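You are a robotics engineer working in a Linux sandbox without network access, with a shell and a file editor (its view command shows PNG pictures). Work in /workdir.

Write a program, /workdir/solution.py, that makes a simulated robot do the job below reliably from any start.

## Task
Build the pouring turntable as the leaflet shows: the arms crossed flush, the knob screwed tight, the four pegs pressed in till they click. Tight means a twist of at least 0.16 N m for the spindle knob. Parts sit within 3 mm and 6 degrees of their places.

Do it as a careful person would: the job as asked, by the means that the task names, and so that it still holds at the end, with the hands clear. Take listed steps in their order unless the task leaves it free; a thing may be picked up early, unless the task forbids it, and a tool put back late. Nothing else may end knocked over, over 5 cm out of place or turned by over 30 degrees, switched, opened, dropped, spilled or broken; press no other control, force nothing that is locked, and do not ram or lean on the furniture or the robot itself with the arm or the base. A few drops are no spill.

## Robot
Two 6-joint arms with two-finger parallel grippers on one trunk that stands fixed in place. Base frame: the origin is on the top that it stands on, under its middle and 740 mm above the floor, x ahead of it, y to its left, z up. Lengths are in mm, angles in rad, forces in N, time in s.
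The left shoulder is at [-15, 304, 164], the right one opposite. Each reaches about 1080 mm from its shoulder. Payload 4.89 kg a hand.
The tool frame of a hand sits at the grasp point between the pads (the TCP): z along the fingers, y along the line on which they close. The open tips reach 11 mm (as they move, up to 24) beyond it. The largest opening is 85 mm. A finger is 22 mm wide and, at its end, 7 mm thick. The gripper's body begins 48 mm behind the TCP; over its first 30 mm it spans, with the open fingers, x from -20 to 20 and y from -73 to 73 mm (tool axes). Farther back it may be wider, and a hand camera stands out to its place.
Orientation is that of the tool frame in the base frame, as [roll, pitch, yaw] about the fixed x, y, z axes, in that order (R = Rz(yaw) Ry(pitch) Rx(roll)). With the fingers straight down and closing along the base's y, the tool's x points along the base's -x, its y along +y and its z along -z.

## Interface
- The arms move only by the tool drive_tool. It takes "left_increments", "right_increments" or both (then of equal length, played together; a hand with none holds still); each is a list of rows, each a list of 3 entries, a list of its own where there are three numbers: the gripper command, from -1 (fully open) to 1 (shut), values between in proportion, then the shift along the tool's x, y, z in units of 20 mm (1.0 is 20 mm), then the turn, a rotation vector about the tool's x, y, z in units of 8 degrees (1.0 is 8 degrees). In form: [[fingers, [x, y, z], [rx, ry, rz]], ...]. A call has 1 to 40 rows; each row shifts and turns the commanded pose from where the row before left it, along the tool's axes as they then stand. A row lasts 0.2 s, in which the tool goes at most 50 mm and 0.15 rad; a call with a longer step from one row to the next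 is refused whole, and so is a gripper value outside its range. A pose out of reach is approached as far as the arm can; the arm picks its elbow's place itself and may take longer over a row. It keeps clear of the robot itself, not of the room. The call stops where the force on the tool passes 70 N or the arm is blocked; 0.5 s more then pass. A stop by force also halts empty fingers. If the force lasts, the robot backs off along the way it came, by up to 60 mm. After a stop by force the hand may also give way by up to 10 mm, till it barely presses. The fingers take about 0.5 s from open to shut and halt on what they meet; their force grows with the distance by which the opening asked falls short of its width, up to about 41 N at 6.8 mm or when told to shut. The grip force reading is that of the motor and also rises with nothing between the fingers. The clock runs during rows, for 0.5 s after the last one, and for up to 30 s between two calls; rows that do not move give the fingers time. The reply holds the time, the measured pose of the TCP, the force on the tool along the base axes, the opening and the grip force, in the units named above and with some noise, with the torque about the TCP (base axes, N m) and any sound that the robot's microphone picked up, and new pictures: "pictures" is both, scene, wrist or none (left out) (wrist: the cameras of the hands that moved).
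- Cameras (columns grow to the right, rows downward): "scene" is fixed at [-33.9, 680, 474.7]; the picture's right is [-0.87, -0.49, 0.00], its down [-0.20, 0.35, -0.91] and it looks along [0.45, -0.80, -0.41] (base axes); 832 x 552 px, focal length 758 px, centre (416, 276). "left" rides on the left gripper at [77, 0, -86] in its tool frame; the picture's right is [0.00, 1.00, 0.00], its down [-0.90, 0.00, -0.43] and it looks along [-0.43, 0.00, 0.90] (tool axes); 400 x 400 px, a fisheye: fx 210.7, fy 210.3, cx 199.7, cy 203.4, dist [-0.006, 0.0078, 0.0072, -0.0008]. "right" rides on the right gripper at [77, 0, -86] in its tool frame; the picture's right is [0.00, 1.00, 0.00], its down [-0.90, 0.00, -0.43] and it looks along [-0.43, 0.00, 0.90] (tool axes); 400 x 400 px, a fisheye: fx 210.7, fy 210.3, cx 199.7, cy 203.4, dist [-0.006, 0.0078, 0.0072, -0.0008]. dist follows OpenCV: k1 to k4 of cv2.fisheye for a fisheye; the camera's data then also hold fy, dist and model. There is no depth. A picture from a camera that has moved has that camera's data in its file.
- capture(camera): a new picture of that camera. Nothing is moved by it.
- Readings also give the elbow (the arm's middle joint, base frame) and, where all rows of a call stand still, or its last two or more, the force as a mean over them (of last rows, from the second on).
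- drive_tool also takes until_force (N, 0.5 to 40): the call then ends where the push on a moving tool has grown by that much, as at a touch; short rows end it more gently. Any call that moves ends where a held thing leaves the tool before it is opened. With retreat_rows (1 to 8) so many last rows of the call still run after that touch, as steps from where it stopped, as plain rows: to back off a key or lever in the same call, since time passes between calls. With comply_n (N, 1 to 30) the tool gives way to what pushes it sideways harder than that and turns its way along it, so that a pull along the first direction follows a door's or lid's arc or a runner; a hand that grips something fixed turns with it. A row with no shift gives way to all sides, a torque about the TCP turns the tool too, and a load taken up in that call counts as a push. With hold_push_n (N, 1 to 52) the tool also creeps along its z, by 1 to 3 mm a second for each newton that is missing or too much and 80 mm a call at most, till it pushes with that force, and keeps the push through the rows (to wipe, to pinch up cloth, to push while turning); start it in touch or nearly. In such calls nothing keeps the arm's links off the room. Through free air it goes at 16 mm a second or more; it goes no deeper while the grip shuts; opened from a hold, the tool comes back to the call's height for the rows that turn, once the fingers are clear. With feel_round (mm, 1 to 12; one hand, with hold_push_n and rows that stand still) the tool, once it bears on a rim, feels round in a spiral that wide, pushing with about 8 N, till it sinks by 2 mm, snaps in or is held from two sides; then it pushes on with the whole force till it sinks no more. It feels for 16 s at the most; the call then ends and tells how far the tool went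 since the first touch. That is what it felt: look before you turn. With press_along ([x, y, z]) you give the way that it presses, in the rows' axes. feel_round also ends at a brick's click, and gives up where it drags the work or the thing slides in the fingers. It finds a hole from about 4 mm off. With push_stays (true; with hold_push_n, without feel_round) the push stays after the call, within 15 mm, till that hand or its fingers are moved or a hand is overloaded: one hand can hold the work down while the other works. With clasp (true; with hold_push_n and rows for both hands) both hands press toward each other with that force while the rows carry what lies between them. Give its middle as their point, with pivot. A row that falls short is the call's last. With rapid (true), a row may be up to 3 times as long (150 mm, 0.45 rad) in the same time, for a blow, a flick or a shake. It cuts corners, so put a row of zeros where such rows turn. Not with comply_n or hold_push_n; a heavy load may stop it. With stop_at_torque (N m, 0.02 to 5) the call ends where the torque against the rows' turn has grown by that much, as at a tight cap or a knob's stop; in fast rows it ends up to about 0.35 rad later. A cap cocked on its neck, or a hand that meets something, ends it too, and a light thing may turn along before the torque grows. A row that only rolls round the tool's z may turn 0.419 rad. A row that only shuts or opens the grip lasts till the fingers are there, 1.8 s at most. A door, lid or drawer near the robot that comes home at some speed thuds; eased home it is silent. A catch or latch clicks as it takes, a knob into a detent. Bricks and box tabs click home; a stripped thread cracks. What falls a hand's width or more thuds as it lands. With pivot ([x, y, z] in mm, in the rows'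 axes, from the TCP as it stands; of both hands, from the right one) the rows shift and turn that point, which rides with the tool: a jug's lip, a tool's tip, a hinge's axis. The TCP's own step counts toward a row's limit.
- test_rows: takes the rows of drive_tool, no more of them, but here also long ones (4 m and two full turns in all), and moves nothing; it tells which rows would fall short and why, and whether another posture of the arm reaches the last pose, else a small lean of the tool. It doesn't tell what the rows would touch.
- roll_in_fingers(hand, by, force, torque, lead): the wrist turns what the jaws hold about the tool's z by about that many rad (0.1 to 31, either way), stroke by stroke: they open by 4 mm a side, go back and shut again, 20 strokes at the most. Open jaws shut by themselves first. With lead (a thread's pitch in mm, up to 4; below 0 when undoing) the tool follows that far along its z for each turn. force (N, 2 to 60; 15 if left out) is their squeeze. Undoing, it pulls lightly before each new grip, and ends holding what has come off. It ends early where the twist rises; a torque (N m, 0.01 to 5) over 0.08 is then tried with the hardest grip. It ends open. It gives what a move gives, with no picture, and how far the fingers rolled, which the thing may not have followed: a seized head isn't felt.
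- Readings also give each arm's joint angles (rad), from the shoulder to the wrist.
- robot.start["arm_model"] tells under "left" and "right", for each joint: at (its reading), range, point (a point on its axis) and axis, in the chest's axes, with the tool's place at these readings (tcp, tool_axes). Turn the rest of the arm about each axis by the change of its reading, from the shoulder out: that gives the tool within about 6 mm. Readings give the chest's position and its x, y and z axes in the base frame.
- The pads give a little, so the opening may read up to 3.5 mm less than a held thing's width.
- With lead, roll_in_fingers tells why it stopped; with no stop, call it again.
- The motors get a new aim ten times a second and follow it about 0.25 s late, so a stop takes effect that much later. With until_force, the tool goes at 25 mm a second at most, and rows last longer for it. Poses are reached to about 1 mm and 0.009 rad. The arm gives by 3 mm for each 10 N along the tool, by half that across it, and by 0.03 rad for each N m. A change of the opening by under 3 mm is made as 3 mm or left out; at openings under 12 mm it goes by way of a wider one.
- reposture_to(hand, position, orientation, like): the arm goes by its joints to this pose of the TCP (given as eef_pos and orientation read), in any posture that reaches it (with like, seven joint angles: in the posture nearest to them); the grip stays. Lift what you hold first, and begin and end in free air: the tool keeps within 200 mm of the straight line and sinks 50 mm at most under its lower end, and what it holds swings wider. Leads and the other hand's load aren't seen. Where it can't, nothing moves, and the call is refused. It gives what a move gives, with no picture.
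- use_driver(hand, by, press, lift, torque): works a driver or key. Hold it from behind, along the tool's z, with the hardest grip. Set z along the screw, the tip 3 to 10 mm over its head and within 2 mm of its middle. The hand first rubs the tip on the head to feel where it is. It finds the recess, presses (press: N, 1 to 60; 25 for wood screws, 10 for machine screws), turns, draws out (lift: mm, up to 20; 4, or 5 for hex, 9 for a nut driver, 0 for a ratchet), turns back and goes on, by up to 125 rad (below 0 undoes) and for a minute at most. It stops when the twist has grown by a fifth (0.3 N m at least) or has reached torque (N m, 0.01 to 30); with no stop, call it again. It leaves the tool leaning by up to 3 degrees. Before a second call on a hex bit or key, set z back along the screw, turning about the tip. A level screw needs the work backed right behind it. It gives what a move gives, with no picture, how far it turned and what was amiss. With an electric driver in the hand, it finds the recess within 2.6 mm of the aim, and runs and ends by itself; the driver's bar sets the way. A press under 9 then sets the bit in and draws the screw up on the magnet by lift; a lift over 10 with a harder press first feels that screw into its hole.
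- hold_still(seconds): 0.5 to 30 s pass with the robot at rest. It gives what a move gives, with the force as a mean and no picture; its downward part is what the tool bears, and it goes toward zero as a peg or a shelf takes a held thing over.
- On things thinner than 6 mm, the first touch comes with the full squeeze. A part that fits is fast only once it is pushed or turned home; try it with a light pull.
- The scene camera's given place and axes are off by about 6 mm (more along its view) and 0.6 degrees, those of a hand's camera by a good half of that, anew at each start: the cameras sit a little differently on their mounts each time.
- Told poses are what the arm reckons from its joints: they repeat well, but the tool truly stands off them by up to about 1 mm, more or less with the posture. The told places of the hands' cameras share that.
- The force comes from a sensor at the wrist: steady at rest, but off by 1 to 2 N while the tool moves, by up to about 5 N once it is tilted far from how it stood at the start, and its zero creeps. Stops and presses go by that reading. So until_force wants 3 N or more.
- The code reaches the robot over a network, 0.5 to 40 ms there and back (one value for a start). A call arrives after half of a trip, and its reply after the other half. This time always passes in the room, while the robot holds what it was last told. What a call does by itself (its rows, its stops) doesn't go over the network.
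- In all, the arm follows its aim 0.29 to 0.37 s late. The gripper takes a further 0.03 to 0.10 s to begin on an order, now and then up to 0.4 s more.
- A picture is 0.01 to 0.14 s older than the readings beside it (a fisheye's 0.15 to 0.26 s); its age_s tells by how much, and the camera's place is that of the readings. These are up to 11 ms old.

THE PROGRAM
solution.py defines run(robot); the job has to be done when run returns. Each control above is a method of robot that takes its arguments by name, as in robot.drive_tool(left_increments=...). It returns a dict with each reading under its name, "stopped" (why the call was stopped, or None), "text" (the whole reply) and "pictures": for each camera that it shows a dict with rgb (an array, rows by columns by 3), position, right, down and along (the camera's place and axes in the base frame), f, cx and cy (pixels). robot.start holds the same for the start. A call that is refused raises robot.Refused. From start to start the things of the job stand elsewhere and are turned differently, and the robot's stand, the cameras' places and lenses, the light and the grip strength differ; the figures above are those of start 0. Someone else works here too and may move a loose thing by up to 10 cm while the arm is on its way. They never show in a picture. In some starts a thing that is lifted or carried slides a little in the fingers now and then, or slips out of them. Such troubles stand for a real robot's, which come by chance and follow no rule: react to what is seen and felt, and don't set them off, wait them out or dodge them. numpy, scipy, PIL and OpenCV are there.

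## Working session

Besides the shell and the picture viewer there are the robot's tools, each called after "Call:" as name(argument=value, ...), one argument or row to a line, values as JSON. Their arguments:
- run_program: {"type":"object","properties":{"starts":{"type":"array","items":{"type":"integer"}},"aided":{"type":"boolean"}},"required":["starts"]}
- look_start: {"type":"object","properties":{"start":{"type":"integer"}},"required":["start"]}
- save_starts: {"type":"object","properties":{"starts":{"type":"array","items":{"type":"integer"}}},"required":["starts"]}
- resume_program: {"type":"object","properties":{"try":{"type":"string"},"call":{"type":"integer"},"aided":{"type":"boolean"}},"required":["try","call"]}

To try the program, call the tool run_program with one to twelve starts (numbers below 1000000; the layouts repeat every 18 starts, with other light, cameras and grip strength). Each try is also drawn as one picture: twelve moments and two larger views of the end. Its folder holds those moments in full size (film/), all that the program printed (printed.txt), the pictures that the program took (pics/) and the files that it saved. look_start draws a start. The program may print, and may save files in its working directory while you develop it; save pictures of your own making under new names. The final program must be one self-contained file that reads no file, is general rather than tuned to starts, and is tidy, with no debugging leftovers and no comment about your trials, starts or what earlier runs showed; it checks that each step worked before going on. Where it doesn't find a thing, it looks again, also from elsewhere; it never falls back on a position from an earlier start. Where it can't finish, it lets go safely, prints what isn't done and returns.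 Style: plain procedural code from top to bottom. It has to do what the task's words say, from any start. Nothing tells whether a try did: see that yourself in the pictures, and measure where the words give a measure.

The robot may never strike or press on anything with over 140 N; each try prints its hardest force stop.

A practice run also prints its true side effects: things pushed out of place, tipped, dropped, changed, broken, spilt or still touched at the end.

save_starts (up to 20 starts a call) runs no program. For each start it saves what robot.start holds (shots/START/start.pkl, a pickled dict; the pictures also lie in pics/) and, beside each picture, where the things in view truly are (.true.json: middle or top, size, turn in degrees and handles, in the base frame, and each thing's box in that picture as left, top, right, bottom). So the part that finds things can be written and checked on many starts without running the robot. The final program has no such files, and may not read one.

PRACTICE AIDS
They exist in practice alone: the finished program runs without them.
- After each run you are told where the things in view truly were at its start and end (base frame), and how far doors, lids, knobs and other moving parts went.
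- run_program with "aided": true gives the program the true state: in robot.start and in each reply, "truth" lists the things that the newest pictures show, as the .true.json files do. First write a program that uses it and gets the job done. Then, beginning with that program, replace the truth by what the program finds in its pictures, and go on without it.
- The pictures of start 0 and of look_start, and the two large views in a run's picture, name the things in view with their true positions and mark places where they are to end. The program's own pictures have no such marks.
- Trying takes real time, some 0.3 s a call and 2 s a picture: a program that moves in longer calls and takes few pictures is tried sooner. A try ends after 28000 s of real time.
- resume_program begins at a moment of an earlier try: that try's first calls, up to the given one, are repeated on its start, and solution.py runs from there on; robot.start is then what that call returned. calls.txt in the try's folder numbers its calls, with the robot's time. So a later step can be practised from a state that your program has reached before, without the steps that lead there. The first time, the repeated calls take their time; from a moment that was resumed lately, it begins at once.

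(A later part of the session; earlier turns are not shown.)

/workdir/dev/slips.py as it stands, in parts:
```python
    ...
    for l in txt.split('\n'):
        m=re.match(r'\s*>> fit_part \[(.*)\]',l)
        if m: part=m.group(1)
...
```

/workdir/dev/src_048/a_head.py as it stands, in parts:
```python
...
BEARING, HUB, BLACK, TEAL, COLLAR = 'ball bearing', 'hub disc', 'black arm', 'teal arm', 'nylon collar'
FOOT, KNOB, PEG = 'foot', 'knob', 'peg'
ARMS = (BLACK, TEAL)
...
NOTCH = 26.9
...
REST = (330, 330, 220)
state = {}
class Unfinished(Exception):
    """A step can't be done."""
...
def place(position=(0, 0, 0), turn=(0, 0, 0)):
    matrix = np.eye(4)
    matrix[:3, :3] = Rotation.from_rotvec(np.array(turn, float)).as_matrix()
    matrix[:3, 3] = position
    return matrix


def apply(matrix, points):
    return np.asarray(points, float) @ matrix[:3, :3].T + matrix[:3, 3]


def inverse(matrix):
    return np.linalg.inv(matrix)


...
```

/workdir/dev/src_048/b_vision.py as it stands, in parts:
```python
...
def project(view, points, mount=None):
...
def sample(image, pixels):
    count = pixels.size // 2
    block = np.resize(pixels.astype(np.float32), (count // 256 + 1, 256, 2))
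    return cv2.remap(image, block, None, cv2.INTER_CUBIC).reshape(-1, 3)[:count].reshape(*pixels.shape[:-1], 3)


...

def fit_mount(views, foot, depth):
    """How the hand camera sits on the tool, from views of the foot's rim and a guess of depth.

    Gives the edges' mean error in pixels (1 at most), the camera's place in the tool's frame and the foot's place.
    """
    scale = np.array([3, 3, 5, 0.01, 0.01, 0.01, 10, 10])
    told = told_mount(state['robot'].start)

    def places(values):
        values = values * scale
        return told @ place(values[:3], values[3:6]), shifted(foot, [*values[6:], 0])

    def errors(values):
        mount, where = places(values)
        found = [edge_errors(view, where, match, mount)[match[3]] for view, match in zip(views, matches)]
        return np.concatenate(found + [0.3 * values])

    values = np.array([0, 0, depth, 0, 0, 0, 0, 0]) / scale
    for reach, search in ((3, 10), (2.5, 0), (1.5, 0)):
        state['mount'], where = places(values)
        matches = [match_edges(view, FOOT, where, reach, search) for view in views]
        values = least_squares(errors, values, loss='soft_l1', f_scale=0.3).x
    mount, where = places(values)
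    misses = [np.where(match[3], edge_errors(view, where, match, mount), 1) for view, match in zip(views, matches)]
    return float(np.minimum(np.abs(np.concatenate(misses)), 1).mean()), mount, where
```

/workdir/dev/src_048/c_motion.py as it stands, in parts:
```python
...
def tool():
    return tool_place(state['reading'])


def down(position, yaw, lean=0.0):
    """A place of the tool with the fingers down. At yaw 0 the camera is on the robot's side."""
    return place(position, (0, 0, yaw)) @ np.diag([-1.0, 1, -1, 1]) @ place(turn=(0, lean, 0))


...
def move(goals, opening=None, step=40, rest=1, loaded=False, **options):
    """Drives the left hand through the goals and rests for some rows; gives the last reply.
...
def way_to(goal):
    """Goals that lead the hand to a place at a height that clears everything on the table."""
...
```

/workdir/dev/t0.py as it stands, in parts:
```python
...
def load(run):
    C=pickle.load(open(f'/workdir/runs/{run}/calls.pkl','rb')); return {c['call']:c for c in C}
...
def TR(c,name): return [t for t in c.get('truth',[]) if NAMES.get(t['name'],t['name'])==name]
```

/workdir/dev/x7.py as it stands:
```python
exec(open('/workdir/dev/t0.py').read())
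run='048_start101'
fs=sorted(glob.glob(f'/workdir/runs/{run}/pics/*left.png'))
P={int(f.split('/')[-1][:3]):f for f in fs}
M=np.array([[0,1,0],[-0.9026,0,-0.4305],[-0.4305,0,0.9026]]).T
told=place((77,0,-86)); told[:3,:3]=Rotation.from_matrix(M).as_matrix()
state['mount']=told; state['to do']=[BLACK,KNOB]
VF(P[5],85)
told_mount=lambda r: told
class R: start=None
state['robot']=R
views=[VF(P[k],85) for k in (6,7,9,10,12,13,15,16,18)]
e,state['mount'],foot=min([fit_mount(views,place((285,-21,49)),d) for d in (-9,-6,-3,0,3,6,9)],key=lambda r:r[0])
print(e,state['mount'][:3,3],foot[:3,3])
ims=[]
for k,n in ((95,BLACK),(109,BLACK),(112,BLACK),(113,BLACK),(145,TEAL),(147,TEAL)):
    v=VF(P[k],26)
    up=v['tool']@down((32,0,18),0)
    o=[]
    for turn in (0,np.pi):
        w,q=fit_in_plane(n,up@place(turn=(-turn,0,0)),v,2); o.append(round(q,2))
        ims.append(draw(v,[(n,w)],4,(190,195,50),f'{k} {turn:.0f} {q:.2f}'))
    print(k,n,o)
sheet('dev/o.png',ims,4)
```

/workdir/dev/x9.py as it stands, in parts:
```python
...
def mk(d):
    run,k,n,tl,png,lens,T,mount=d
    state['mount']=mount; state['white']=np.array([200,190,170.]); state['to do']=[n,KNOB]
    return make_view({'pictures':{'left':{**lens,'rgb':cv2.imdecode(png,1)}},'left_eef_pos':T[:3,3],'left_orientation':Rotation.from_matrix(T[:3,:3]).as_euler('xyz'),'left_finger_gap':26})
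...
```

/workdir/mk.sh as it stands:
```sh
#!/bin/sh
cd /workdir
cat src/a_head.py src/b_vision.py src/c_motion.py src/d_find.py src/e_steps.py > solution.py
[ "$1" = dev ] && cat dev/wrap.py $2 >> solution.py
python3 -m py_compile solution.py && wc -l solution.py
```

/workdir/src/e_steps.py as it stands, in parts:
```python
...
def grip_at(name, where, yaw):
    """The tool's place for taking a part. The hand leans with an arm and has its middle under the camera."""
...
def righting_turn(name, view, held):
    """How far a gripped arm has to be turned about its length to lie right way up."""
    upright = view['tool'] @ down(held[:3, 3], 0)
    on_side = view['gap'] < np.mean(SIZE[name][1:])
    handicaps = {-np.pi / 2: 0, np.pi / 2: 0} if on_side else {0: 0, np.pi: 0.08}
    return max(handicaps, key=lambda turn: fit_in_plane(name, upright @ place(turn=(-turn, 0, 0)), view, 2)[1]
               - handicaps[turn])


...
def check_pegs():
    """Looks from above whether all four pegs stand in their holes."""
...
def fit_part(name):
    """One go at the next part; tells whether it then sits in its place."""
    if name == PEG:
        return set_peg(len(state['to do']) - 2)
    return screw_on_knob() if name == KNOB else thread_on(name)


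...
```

View /workdir/dev/o.png

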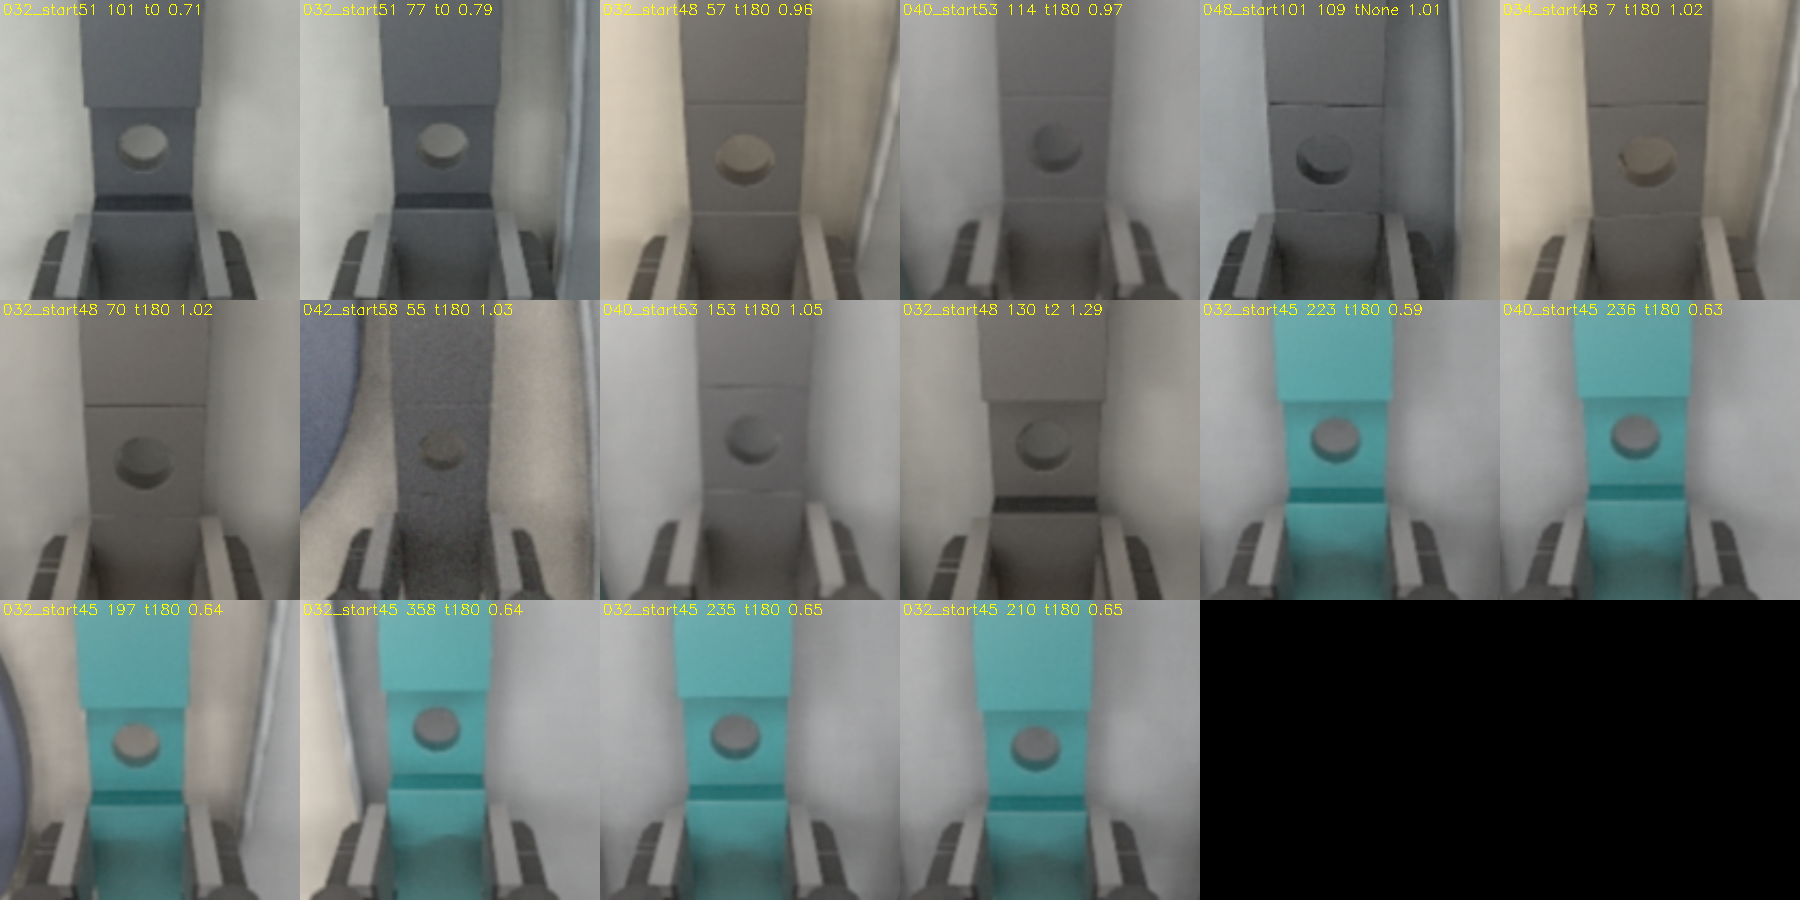

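```bash
cd /workdir; python3 - <<'E'
p='src/b_vision.py'; s=open(p).read()
new='''def notch_evidence(view, where):
    """Above 0 where an arm shows its notch's wall, a broad band darker than the faces beside it; else below."""
    def brightness(x, z):
        points = apply(where, [(x, y, z) for y in (-10, -8, 8, 10)])
        return np.median(sample(view['rgb'], project(view, points)).sum(1))

    return 0.8 - min(max(brightness(x, 2.5), brightness(x, 5.5)) / min(brightness(x - 3, 0), brightness(x + 3, 8))
                     for x in NOTCH / 2 + np.arange(-7, 7.1, 0.5))


def fit_mount('''
s=s.replace("def fit_mount(",new); open(p,'w').write(s)
p='src/e_steps.py'; s=open(p).read()
old="""    handicaps = {-np.pi / 2: 0, np.pi / 2: 0} if on_side else {0: 0, np.pi: 0.08}
"""
new="""    right_way_up = notch_evidence(view, upright) * (1 if name == BLACK else -1)
    handicaps = {-np.pi / 2: 0, np.pi / 2: 0} if on_side else {0: 0, np.pi: right_way_up}
"""
assert old in s; s=s.replace(old,new); open(p,'w').write(s)
E
cat > dev/x11.py <<'E'
exec(open('/workdir/dev/x9.py').read().split("def job")[0])
Rr=pickle.load(open('/workdir/dev/grip2.pkl','rb'))
for n in ARMS:
    a=[]
    for d,r in zip(D,Rr):
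        if d[2]!=n: continue
        v=mk(d); e=notch_evidence(v,r[10])*(1 if n==BLACK else -1)
        a.append((e+r[4]-r[5],e,d[3],d[0],d[1]))
    a.sort(key=lambda x:x[0]); print(n); [print('  %.2f %.2f'%x[:2],*x[2:]) for x in a[:13]]
E
python3 dev/x11.py; python3 - <<'E'
exec(open('/workdir/dev/t0.py').read())
# does the frame used by righting_turn have x toward the fingers?
T=down((300,300,30),0.1); up=T@down((32,0,18),0); print(apply(inverse(up),T[:3,3]), up[:3,2])
E
```

```text
black arm
  -0.57 -0.49 2 032_start48 130
  -0.38 -0.16 180 040_start53 153
  -0.35 -0.22 180 032_start48 70
  -0.32 -0.21 None 048_start101 109
  -0.31 -0.22 180 034_start48 7
  -0.30 -0.17 180 040_start53 114
  -0.21 -0.19 180 042_start58 55
  -0.20 -0.16 180 032_start48 57
  0.16 0.25 0 032_start51 147
  0.19 0.25 0 023_start51 130
  0.19 0.26 0 023_start51 143
  0.24 0.24 0 032_start51 135
  0.26 0.27 0 032_start51 89
teal arm
  -0.54 -0.21 180 032_start45 223
  -0.50 -0.15 180 032_start45 235
  -0.48 -0.16 180 032_start45 358
  -0.45 -0.15 180 032_start45 210
  -0.37 -0.17 180 040_start45 236
  -0.13 -0.16 180 032_start45 197
  -0.06 -0.13 147 037_start45 16
  0.10 0.21 2 046_start58 95
  0.22 0.21 0 026_start67 65
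  0.23 0.23 0 032_start48 217
  0.23 0.19 None 043_start83 110
  0.25 0.23 0 026_start56 78
  0.26 0.24 0 032_start48 166
[32. -0. 18.] [0. 0. 1.]
```

```bash
cd /workdir; python3 - <<'E'
exec(open('/workdir/dev/x9.py').read().split("def job")[0])
Rr=pickle.load(open('/workdir/dev/grip2.pkl','rb'))
C=load('032_start48')
for d,r in zip(D,Rr):
    if d[0]=='032_start48' and d[1]==130:
        v=mk(d); T=d[6]; print('fit in tool',apply(inverse(T),r[10][:3,3]),'truth',apply(inverse(T),TR(C[130],BLACK)[0]['centre']))
        print(notch_evidence(v,T@down(apply(inverse(T),TR(C[130],BLACK)[0]['centre']),0)))
E
grep -n -A6 "#130 " runs/032_start48/log.txt | cut -c1-170; cat dev/res.py dev/b5.py; sed -n 84,100p runs/048_start101/calls.txt
```

```text
fit in tool [21.26 -0.68 21.69] truth [32.06 -0.12 17.57]
0.42601535
386:  #130 drive [4, 'wrist'] t252 [361.3, 270.4, 33.7] y-12.3 F[-0.7, 0.6, -0.3] gap25.9
387-       truth black arm [330.0, 277.0, 16.0] yaw 168.0 tilt 2 in tool [32.1 -0.1 17.6]
388-     fit upright black arm [<328.8,277.3,15.7 h-12.2 t1.2>, 0.60] col 0.96
389-  #131 drive [3] t254 [361.0, 270.4, 53.5] y-12.3 F[0.4, 0.3, -1.8] gap25.9
390-<< pick_up  -> <33.3,-0.1,17.9 h179.9 t178.8>
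391->> put_back [black arm]
392-  #132 drive [24, 15] t259 [361.0, 270.6, 171.3] y-12.3 F[-0.2, 0.4, -1.5] gap25.9
# res.py RUN CALL body.py -> dev/_r.py : restores the state and runs body()
exec(open('/workdir/dev/t0.py').read())
run,k=sys.argv[1],int(sys.argv[2]); C=load(run); c=C[k]
foot=[TR(C[i],FOOT) for i in C if i<=k and TR(C[i],FOOT)][-1][0]['centre']
blk=[TR(C[i],BLACK) for i in C if i<=k and TR(C[i],BLACK) and TR(C[i],BLACK)[0]['centre'][2]>60]
cross=np.radians((blk[-1][0]['yaw']+135)%180-135) if blk else -np.pi/4
HOME={m:[(TR(C[i],m)[0]['centre'],TR(C[i],m)[0]['yaw']) for i in sorted(C) if TR(C[i],m)][0] for m in ARMS}
gap=c['left_finger_gap']; n=c['todo'][0]
open('/workdir/dev/_r.py','w').write(f'''
HOME={HOME}
def _run(robot):
    order=[BEARING,HUB,BLACK,TEAL,COLLAR,KNOB,PEG]
    state.update({{'robot':robot,'reading':robot.start,'opening':{0 if abs(gap-SIZE[n][1]+1)<3 else gap},'white':np.array({c['white'].tolist()}),'cross':{cross},
      'to do':{c['todo']},'loose':{{n:[] for n in order}},'last seen':{{}},'mount':np.array({c['mount'].tolist()}),'foot':place({foot})}})
    state['aim']=tool(); state['taken at']={{n:tool() for n in order}}
    body()
'''+open(sys.argv[3]).read())
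def body():
    name=state['to do'][0]
    c,y=HOME[name]; y=wrap(np.radians(y),np.pi)
    state['taken at'][name]=grip_at(name,place(c,(0,0,y)),y)
    state['opening']=85
    held=pick_up(name); print(_fmt(held))
    put_back(name)
    r=move([],pictures='both')
    print([(t['name'],t['centre'],t['yaw'],t['tilt']) for t in r.get('truth',[]) if t['name'] in ARMS])
84 201.4 s drive_tool
85 204.9 s drive_tool
86 207.9 s drive_tool
87 211.7 s drive_tool
88 213.1 s drive_tool
89 214.3 s drive_tool
90 217.1 s drive_tool
91 218.2 s drive_tool
92 219.7 s drive_tool
93 220.7 s drive_tool
94 224.6 s drive_tool
95 225.7 s drive_tool
96 226.7 s drive_tool
97 228.3 s drive_tool
98 229.8 s drive_tool
99 229.8 s test_rows
100 233.2 s drive_tool
```

```bash
cd /workdir; cat dev/slips.py | head -40; for f in runs/0*/log.txt; do awk -v f=$(basename $(dirname $f)) '/^>> fit_part/{p=$0} /held thing left/{print f, p, $0}' $f; done | sed 's/>> fit_part//' | awk '{s=""; for(i=1;i<=9;i++) s=s" "$i; print s}' | cut -c1-100 | head -70
```

```text
import glob,pickle,re,os,collections
tot=collections.Counter(); n=0
for d in sorted(glob.glob('/workdir/runs/0*')):
    f=d+'/log.txt'
    if not os.path.exists(f): continue
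    txt=open(f).read()
    if 'DROP' in txt: continue
    part=None; held=False; ev=[]
    for l in txt.split('\n'):
        m=re.match(r'\s*>> fit_part \[(.*)\]',l)
        if m: part=m.group(1)
        m=re.search(r'#(\d+) drive .* \[([-\d.]+), ([-\d.]+), ([-\d.]+)\] y.* gap([-\d.]+)',l)
        if m:
            g=float(m.group(5))
            if g<5 and not held: ev.append((part,m.group(1),m.group(2),m.group(3),m.group(4)))
            held=g<5
    n+=1
    if ev: print(os.path.basename(d),ev)
print(n)
 013_start18 #21 drive [3] t52 [194.3, -271.3, 50.3] y-90.4
 014_start21 #48 drive [3] t105 [345.3, 307.4, 49.9] y1.0
 015_start36 [black arm] #71 drive [3] t143 [354.0, 258.2,
 020_start48 [ball bearing] #105 drive [12, 'wrist'] t252 [187.5,
 020_start55 [ball bearing] #21 drive [15, 'wrist'] t56 [256.8,
 022_start48 [black arm] #58 drive [16, 'wrist'] t127 [344.5,
 023_start49 [ball bearing] #49 drive [14, 'wrist'] t107 [233.7,
 032_start48 #168 drive [26, 15] t319 [326.3, 131.4, 109.2]
 032_start48 #191 drive [11, 'wrist'] t364 [323.6, 96.1, 69.8]
 032_start48 #205 drive [12, 'wrist'] t393 [317.7, 82.9, 145.8]
 046_start58 [teal arm] #67 drive [12, 'wrist'] t147 [333.2,
 047_start16 [ball bearing] #23 drive [15, 'wrist'] t65 [267.2,
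 047_start16 [black arm] #68 drive [3] t160 [357.2, 344.4,
```

```bash
cd /workdir; cat > dev/x12.py <<'E'
exec(open('/workdir/dev/x7.py').read().split("ims=[]")[0])
open('/workdir/dev/_r.py','w').write(f'''
def _run(robot):
    order=[BEARING,HUB,BLACK,TEAL,COLLAR,KNOB,PEG]
    state.update({{'robot':robot,'reading':robot.start,'opening':85,'white':np.array({state['white'].tolist()}),'cross':-np.pi/4,
      'to do':[BLACK,TEAL,COLLAR,KNOB,PEG,PEG,PEG,PEG],'loose':{{n:[] for n in order}},'last seen':{{}},'mount':np.array({state['mount'].tolist()}),'foot':place({foot[:3,3].tolist()})}})
    state['aim']=tool(); state['taken at']={{BLACK:grip_at(BLACK,place((327,320,12)),-0.14)}}
    while state['to do']:
        name = state['to do'][0]
        if not any(fit_part(name) for _ in range(6)):
            raise Unfinished(name)
        state['to do'].pop(0)
    check_pegs()
    move(way_to(down(REST, 0)))
''')
E
python3 dev/x12.py; ./mk.sh dev dev/_r.py; sed -n 72,82p runs/048_start101/calls.txt
```

```text
0.1093677934301477 [ 77.24   4.56 -82.42] [284.48 -19.93  49.  ]
1247 solution.py
72 169.2 s drive_tool
73 170.9 s drive_tool
74 172.6 s drive_tool
75 174.0 s drive_tool
76 175.6 s drive_tool
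77 176.8 s drive_tool
78 179.9 s drive_tool
79 183.0 s drive_tool
80 192.7 s test_rows
81 194.9 s drive_tool
82 198.4 s drive_tool
```

Call:
resume_program(
  try="048_start101",
  call=78,
  aided=true,
)

```text
start 101: the program ran to its end; ended at 732 s after 212 calls; force stops 0; side effects: none; picture: runs/049_start101/film.png
truly, at the start (base frame, mm): spindle foot middle [285.0, -21.0, 49.0], turned -1.0 degrees; ball bearing middle [196.0, -235.0, 10.0], turned 95.0 degrees; hub disc middle [209.0, -334.0, 12.0], turned 95.0 degrees; nylon collar middle [270.0, -228.0, 9.0], turned 95.0 degrees; black arm middle [327.0, 320.0, 12.0], turned 172.0 degrees; teal arm middle [317.0, 251.0, 12.0], turned 172.0 degrees; spindle knob middle [289.0, -327.0, 17.0], turned 95.0 degrees; canvas peg middle [343.0, -202.0, 24.0], turned 95.0 degrees; canvas peg middle [348.0, -252.0, 24.0], turned 95.0 degrees; canvas peg middle [352.0, -302.0, 24.0], turned 95.0 degrees; canvas peg middle [356.0, -352.0, 24.0], turned 95.0 degrees; turntable leaflet middle [599.0, 15.0, 133.0], turned -90.0 degrees; turntable parts tray middle [275.0, -283.0, 9.0], turned -85.0 degrees; dial tray middle [517.0, 35.0, 665.0], turned -90.0 degrees; clock movement middle [404.0, 35.0, 671.0], turned -90.0 degrees; turntable arms tray middle [322.0, 286.0, 6.0], turned -98.0 degrees
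truly, at the end (base frame, mm): spindle foot middle [284.0, -20.0, 49.0], turned -1.0 degrees; hub disc middle [285.0, -20.0, 54.0], turned 123.0 degrees; black arm middle [285.0, -20.0, 70.0], turned 136.0 degrees; teal arm middle [284.0, -20.0, 70.0], turned -134.0 degrees; spindle knob middle [284.0, -20.0, 101.0], turned 150.0 degrees; canvas peg middle [363.0, 60.0, 84.0], turned -127.0 degrees; canvas peg middle [365.0, -99.0, 84.0], turned 142.0 degrees; canvas peg middle [204.0, 58.0, 84.0], turned -62.0 degrees; canvas peg middle [206.0, -101.0, 84.0], turned 51.0 degrees; turntable arms tray middle [322.0, 286.0, 6.0], turned -98.0 degrees; yellow t-shirt middle [265.0, 605.0, 22.0], its own corners (two of the hem, then the upper outer ends) [[315.0, 629.0, 3.0], [261.0, 599.0, 2.0], [232.0, 667.0, 1.0], [309.0, 490.0, 1.0]], the middle of its top edge [219.0, 570.0, 2.0], 22% lying open; turntable leaflet middle [599.0, 15.0, 133.0], turned -90.0 degrees
left [] clock 732.2 calls 212 pics 50
```

```bash
cd /workdir; grep -E "^(>>|<<)|put_back|turn_over|draw_clear|righting|enter_hole  -> False|reach_round  -> None|held thing left|thud" runs/049_start101/log.txt | grep -v "^<< fit_part  -> True" | cut -c1-170; python3 dev/endsheet.py 048_start10{0,2,3,4,5,6,7,8,9} 048_start11{0,1} 049_start101; cat dev/endsheet.py
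```

```text
>> fit_part [black arm]
      == righting_turn [black arm, view, <32.3,0.1,17.7 h179.6 t179.8>] -> 3.14
      >> turn_over [black arm, <32.3,0.1,17.7 h179.6 t179.8>, 3.14]
        >> put_back [black arm]
        << put_back  -> None
      << turn_over  -> None
      == righting_turn [black arm, view, <31.8,0.1,17.7 h-180.0 t179.8>] -> 0
>> fit_part [teal arm]
      == righting_turn [teal arm, view, <32.5,-0.2,17.4 h179.9 t179.5>] -> 0
>> fit_part [nylon collar]
>> fit_part [knob]
>> fit_part [peg]
>> fit_part [peg]
>> fit_part [peg]
>> fit_part [peg]
import cv2,glob,numpy as np,sys
rows=[]
for r in sys.argv[1:]:
    fs=sorted(glob.glob(f'/workdir/runs/{r}/pics/*_left.png'))
    film=sorted(glob.glob(f'/workdir/runs/{r}/film/*'))
    sc=cv2.resize(cv2.imread([f for f in film if f.endswith(('png','jpg'))][-1]),(603,400))
    im=np.hstack([sc,cv2.imread(fs[-1])])
    rows.append(cv2.putText(im,r,(5,25),0,0.8,(0,255,0),2))
while len(rows)%2: rows.append(rows[0]*0)
cv2.imwrite('/workdir/dev/o.png',np.vstack([np.hstack(rows[i:i+2]) for i in range(0,len(rows),2)]))
```

View /workdir/dev/o.png

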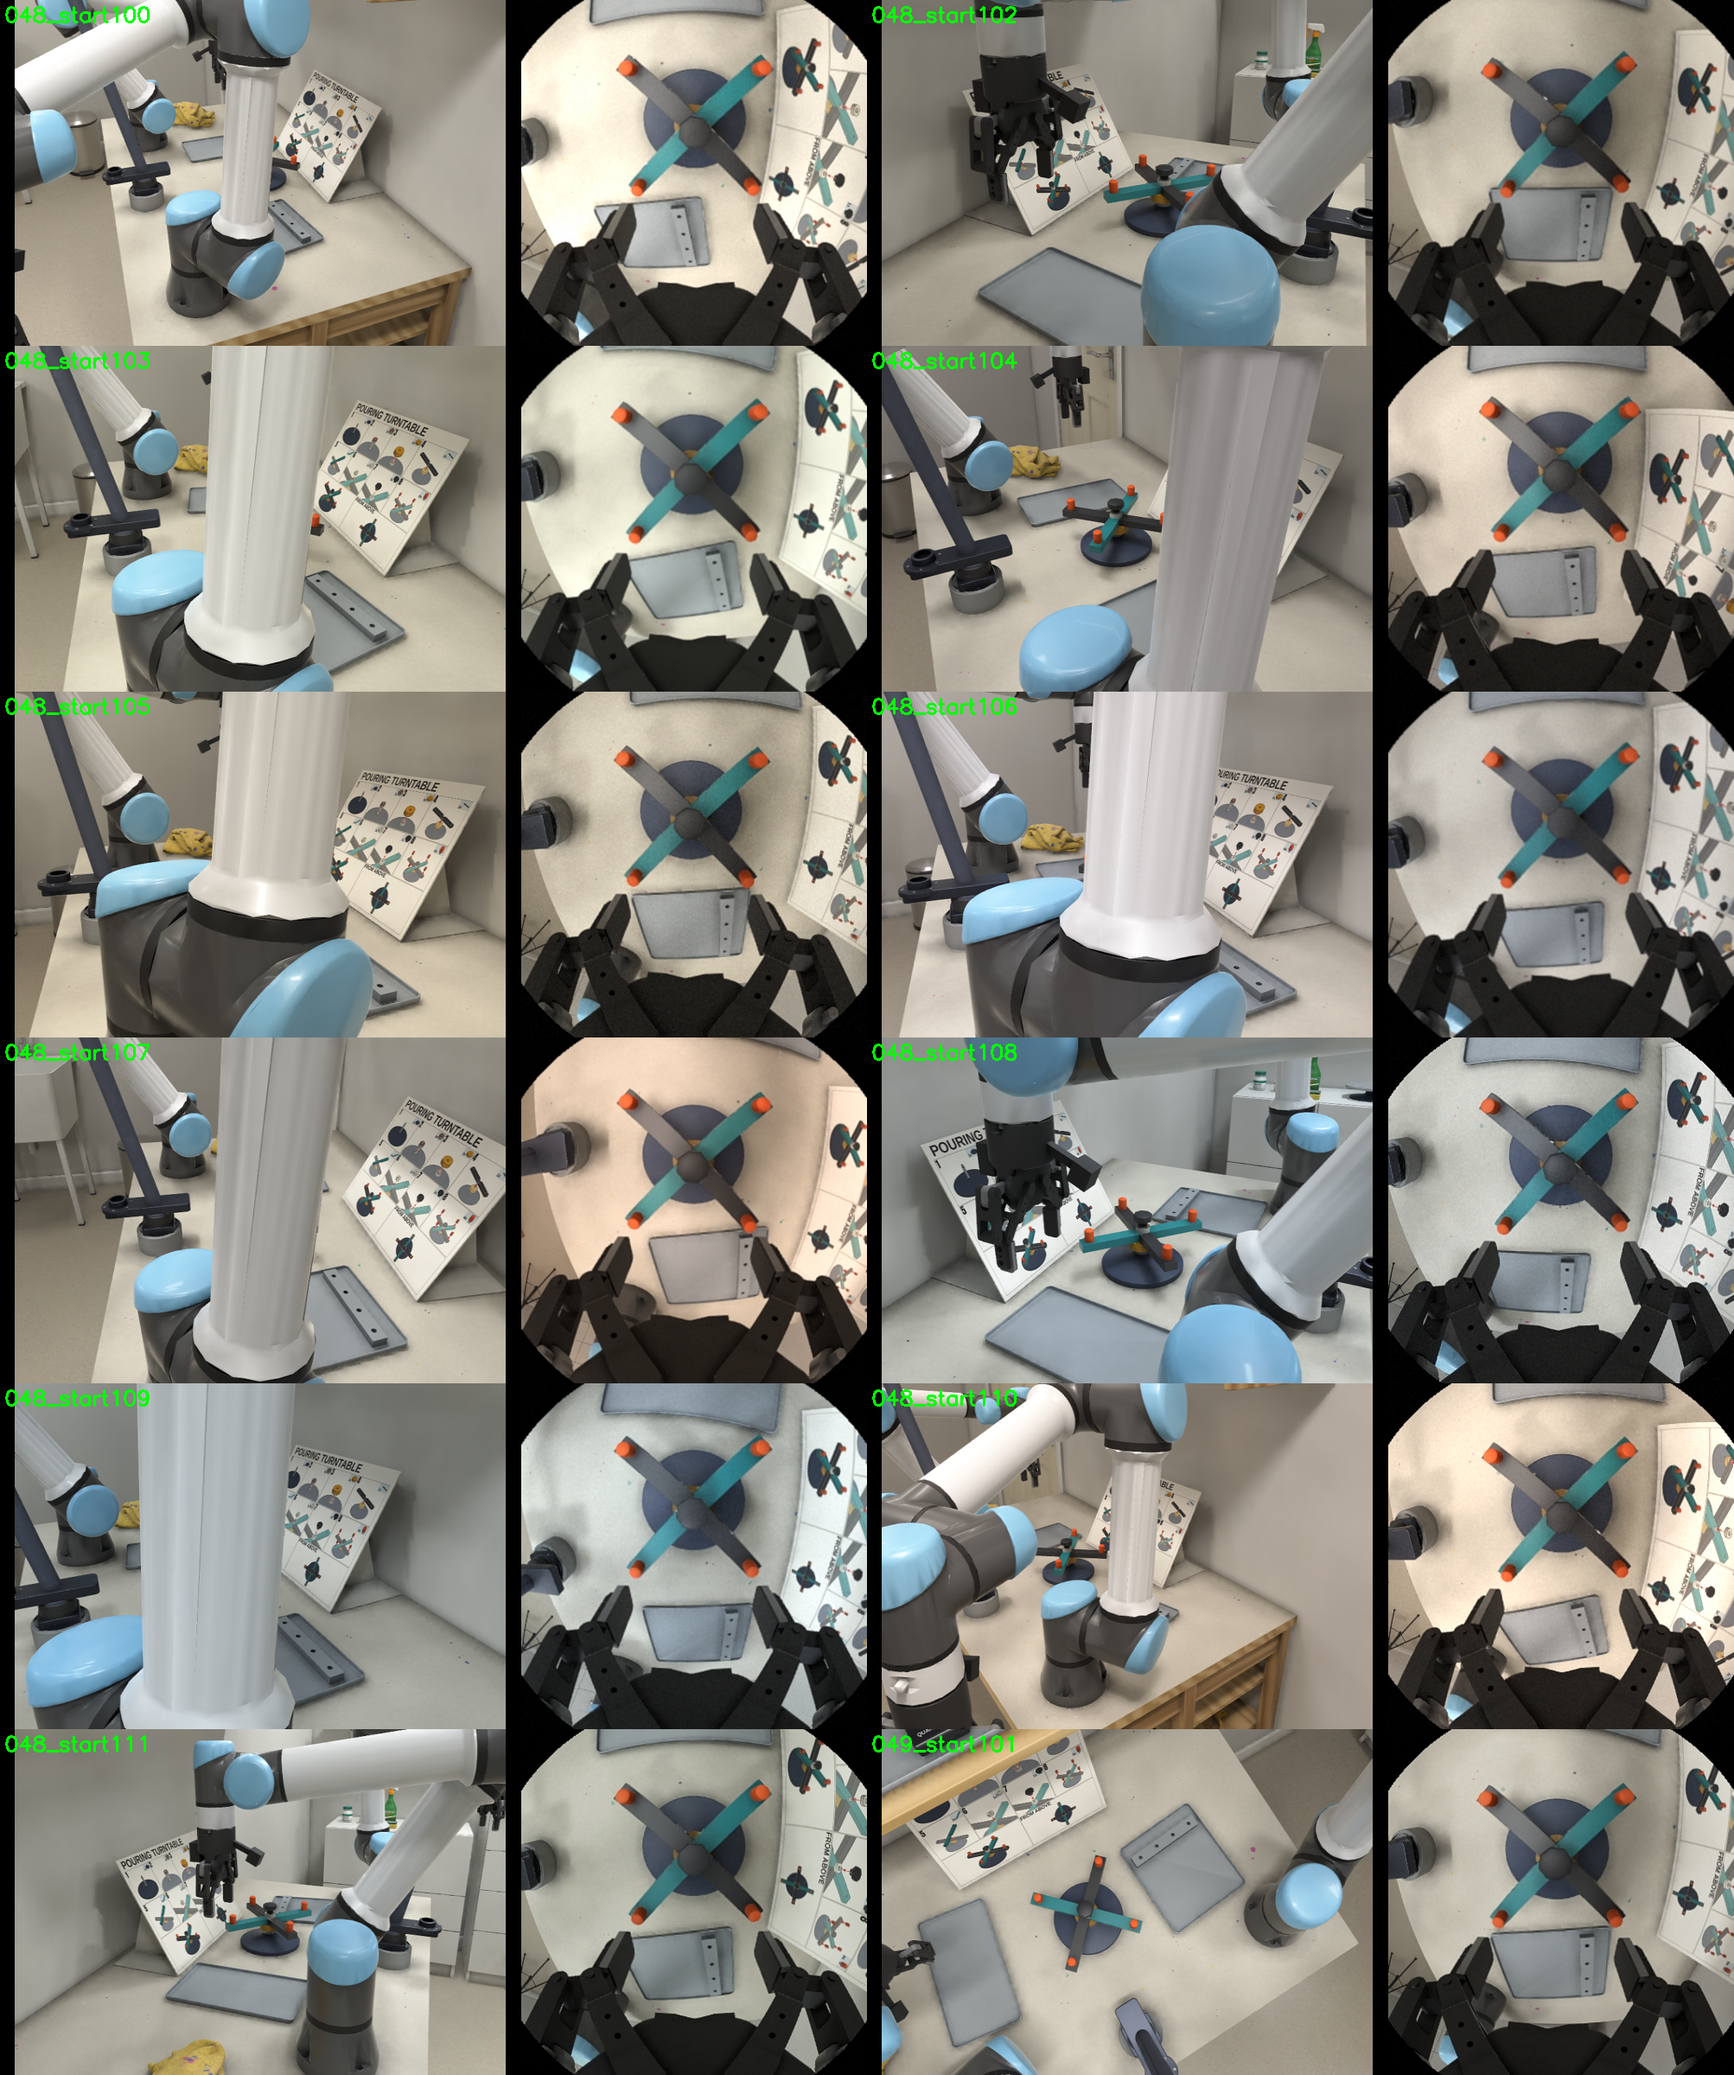

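```bash
cd /workdir; python3 - <<'E'
p='src/b_vision.py'; s=open(p).read()
s=s.replace('''    """Above 0 where an arm shows its notch's wall, a broad band darker than the faces beside it; else below."""''','''    """Over 0 if an arm shows its notch's wall, a broad band darker than the faces beside it; under 0 if not."""''')
open(p,'w').write(s)
E
./mk.sh; awk 'length>120{print FILENAME": "FNR}' solution.py; python3 -c "import solution"; cp solution.py dev/solution_050.py; cp -r src dev/src_050; grep -c "practice wrapper" solution.py
```

```text
1164 solution.py
0
```

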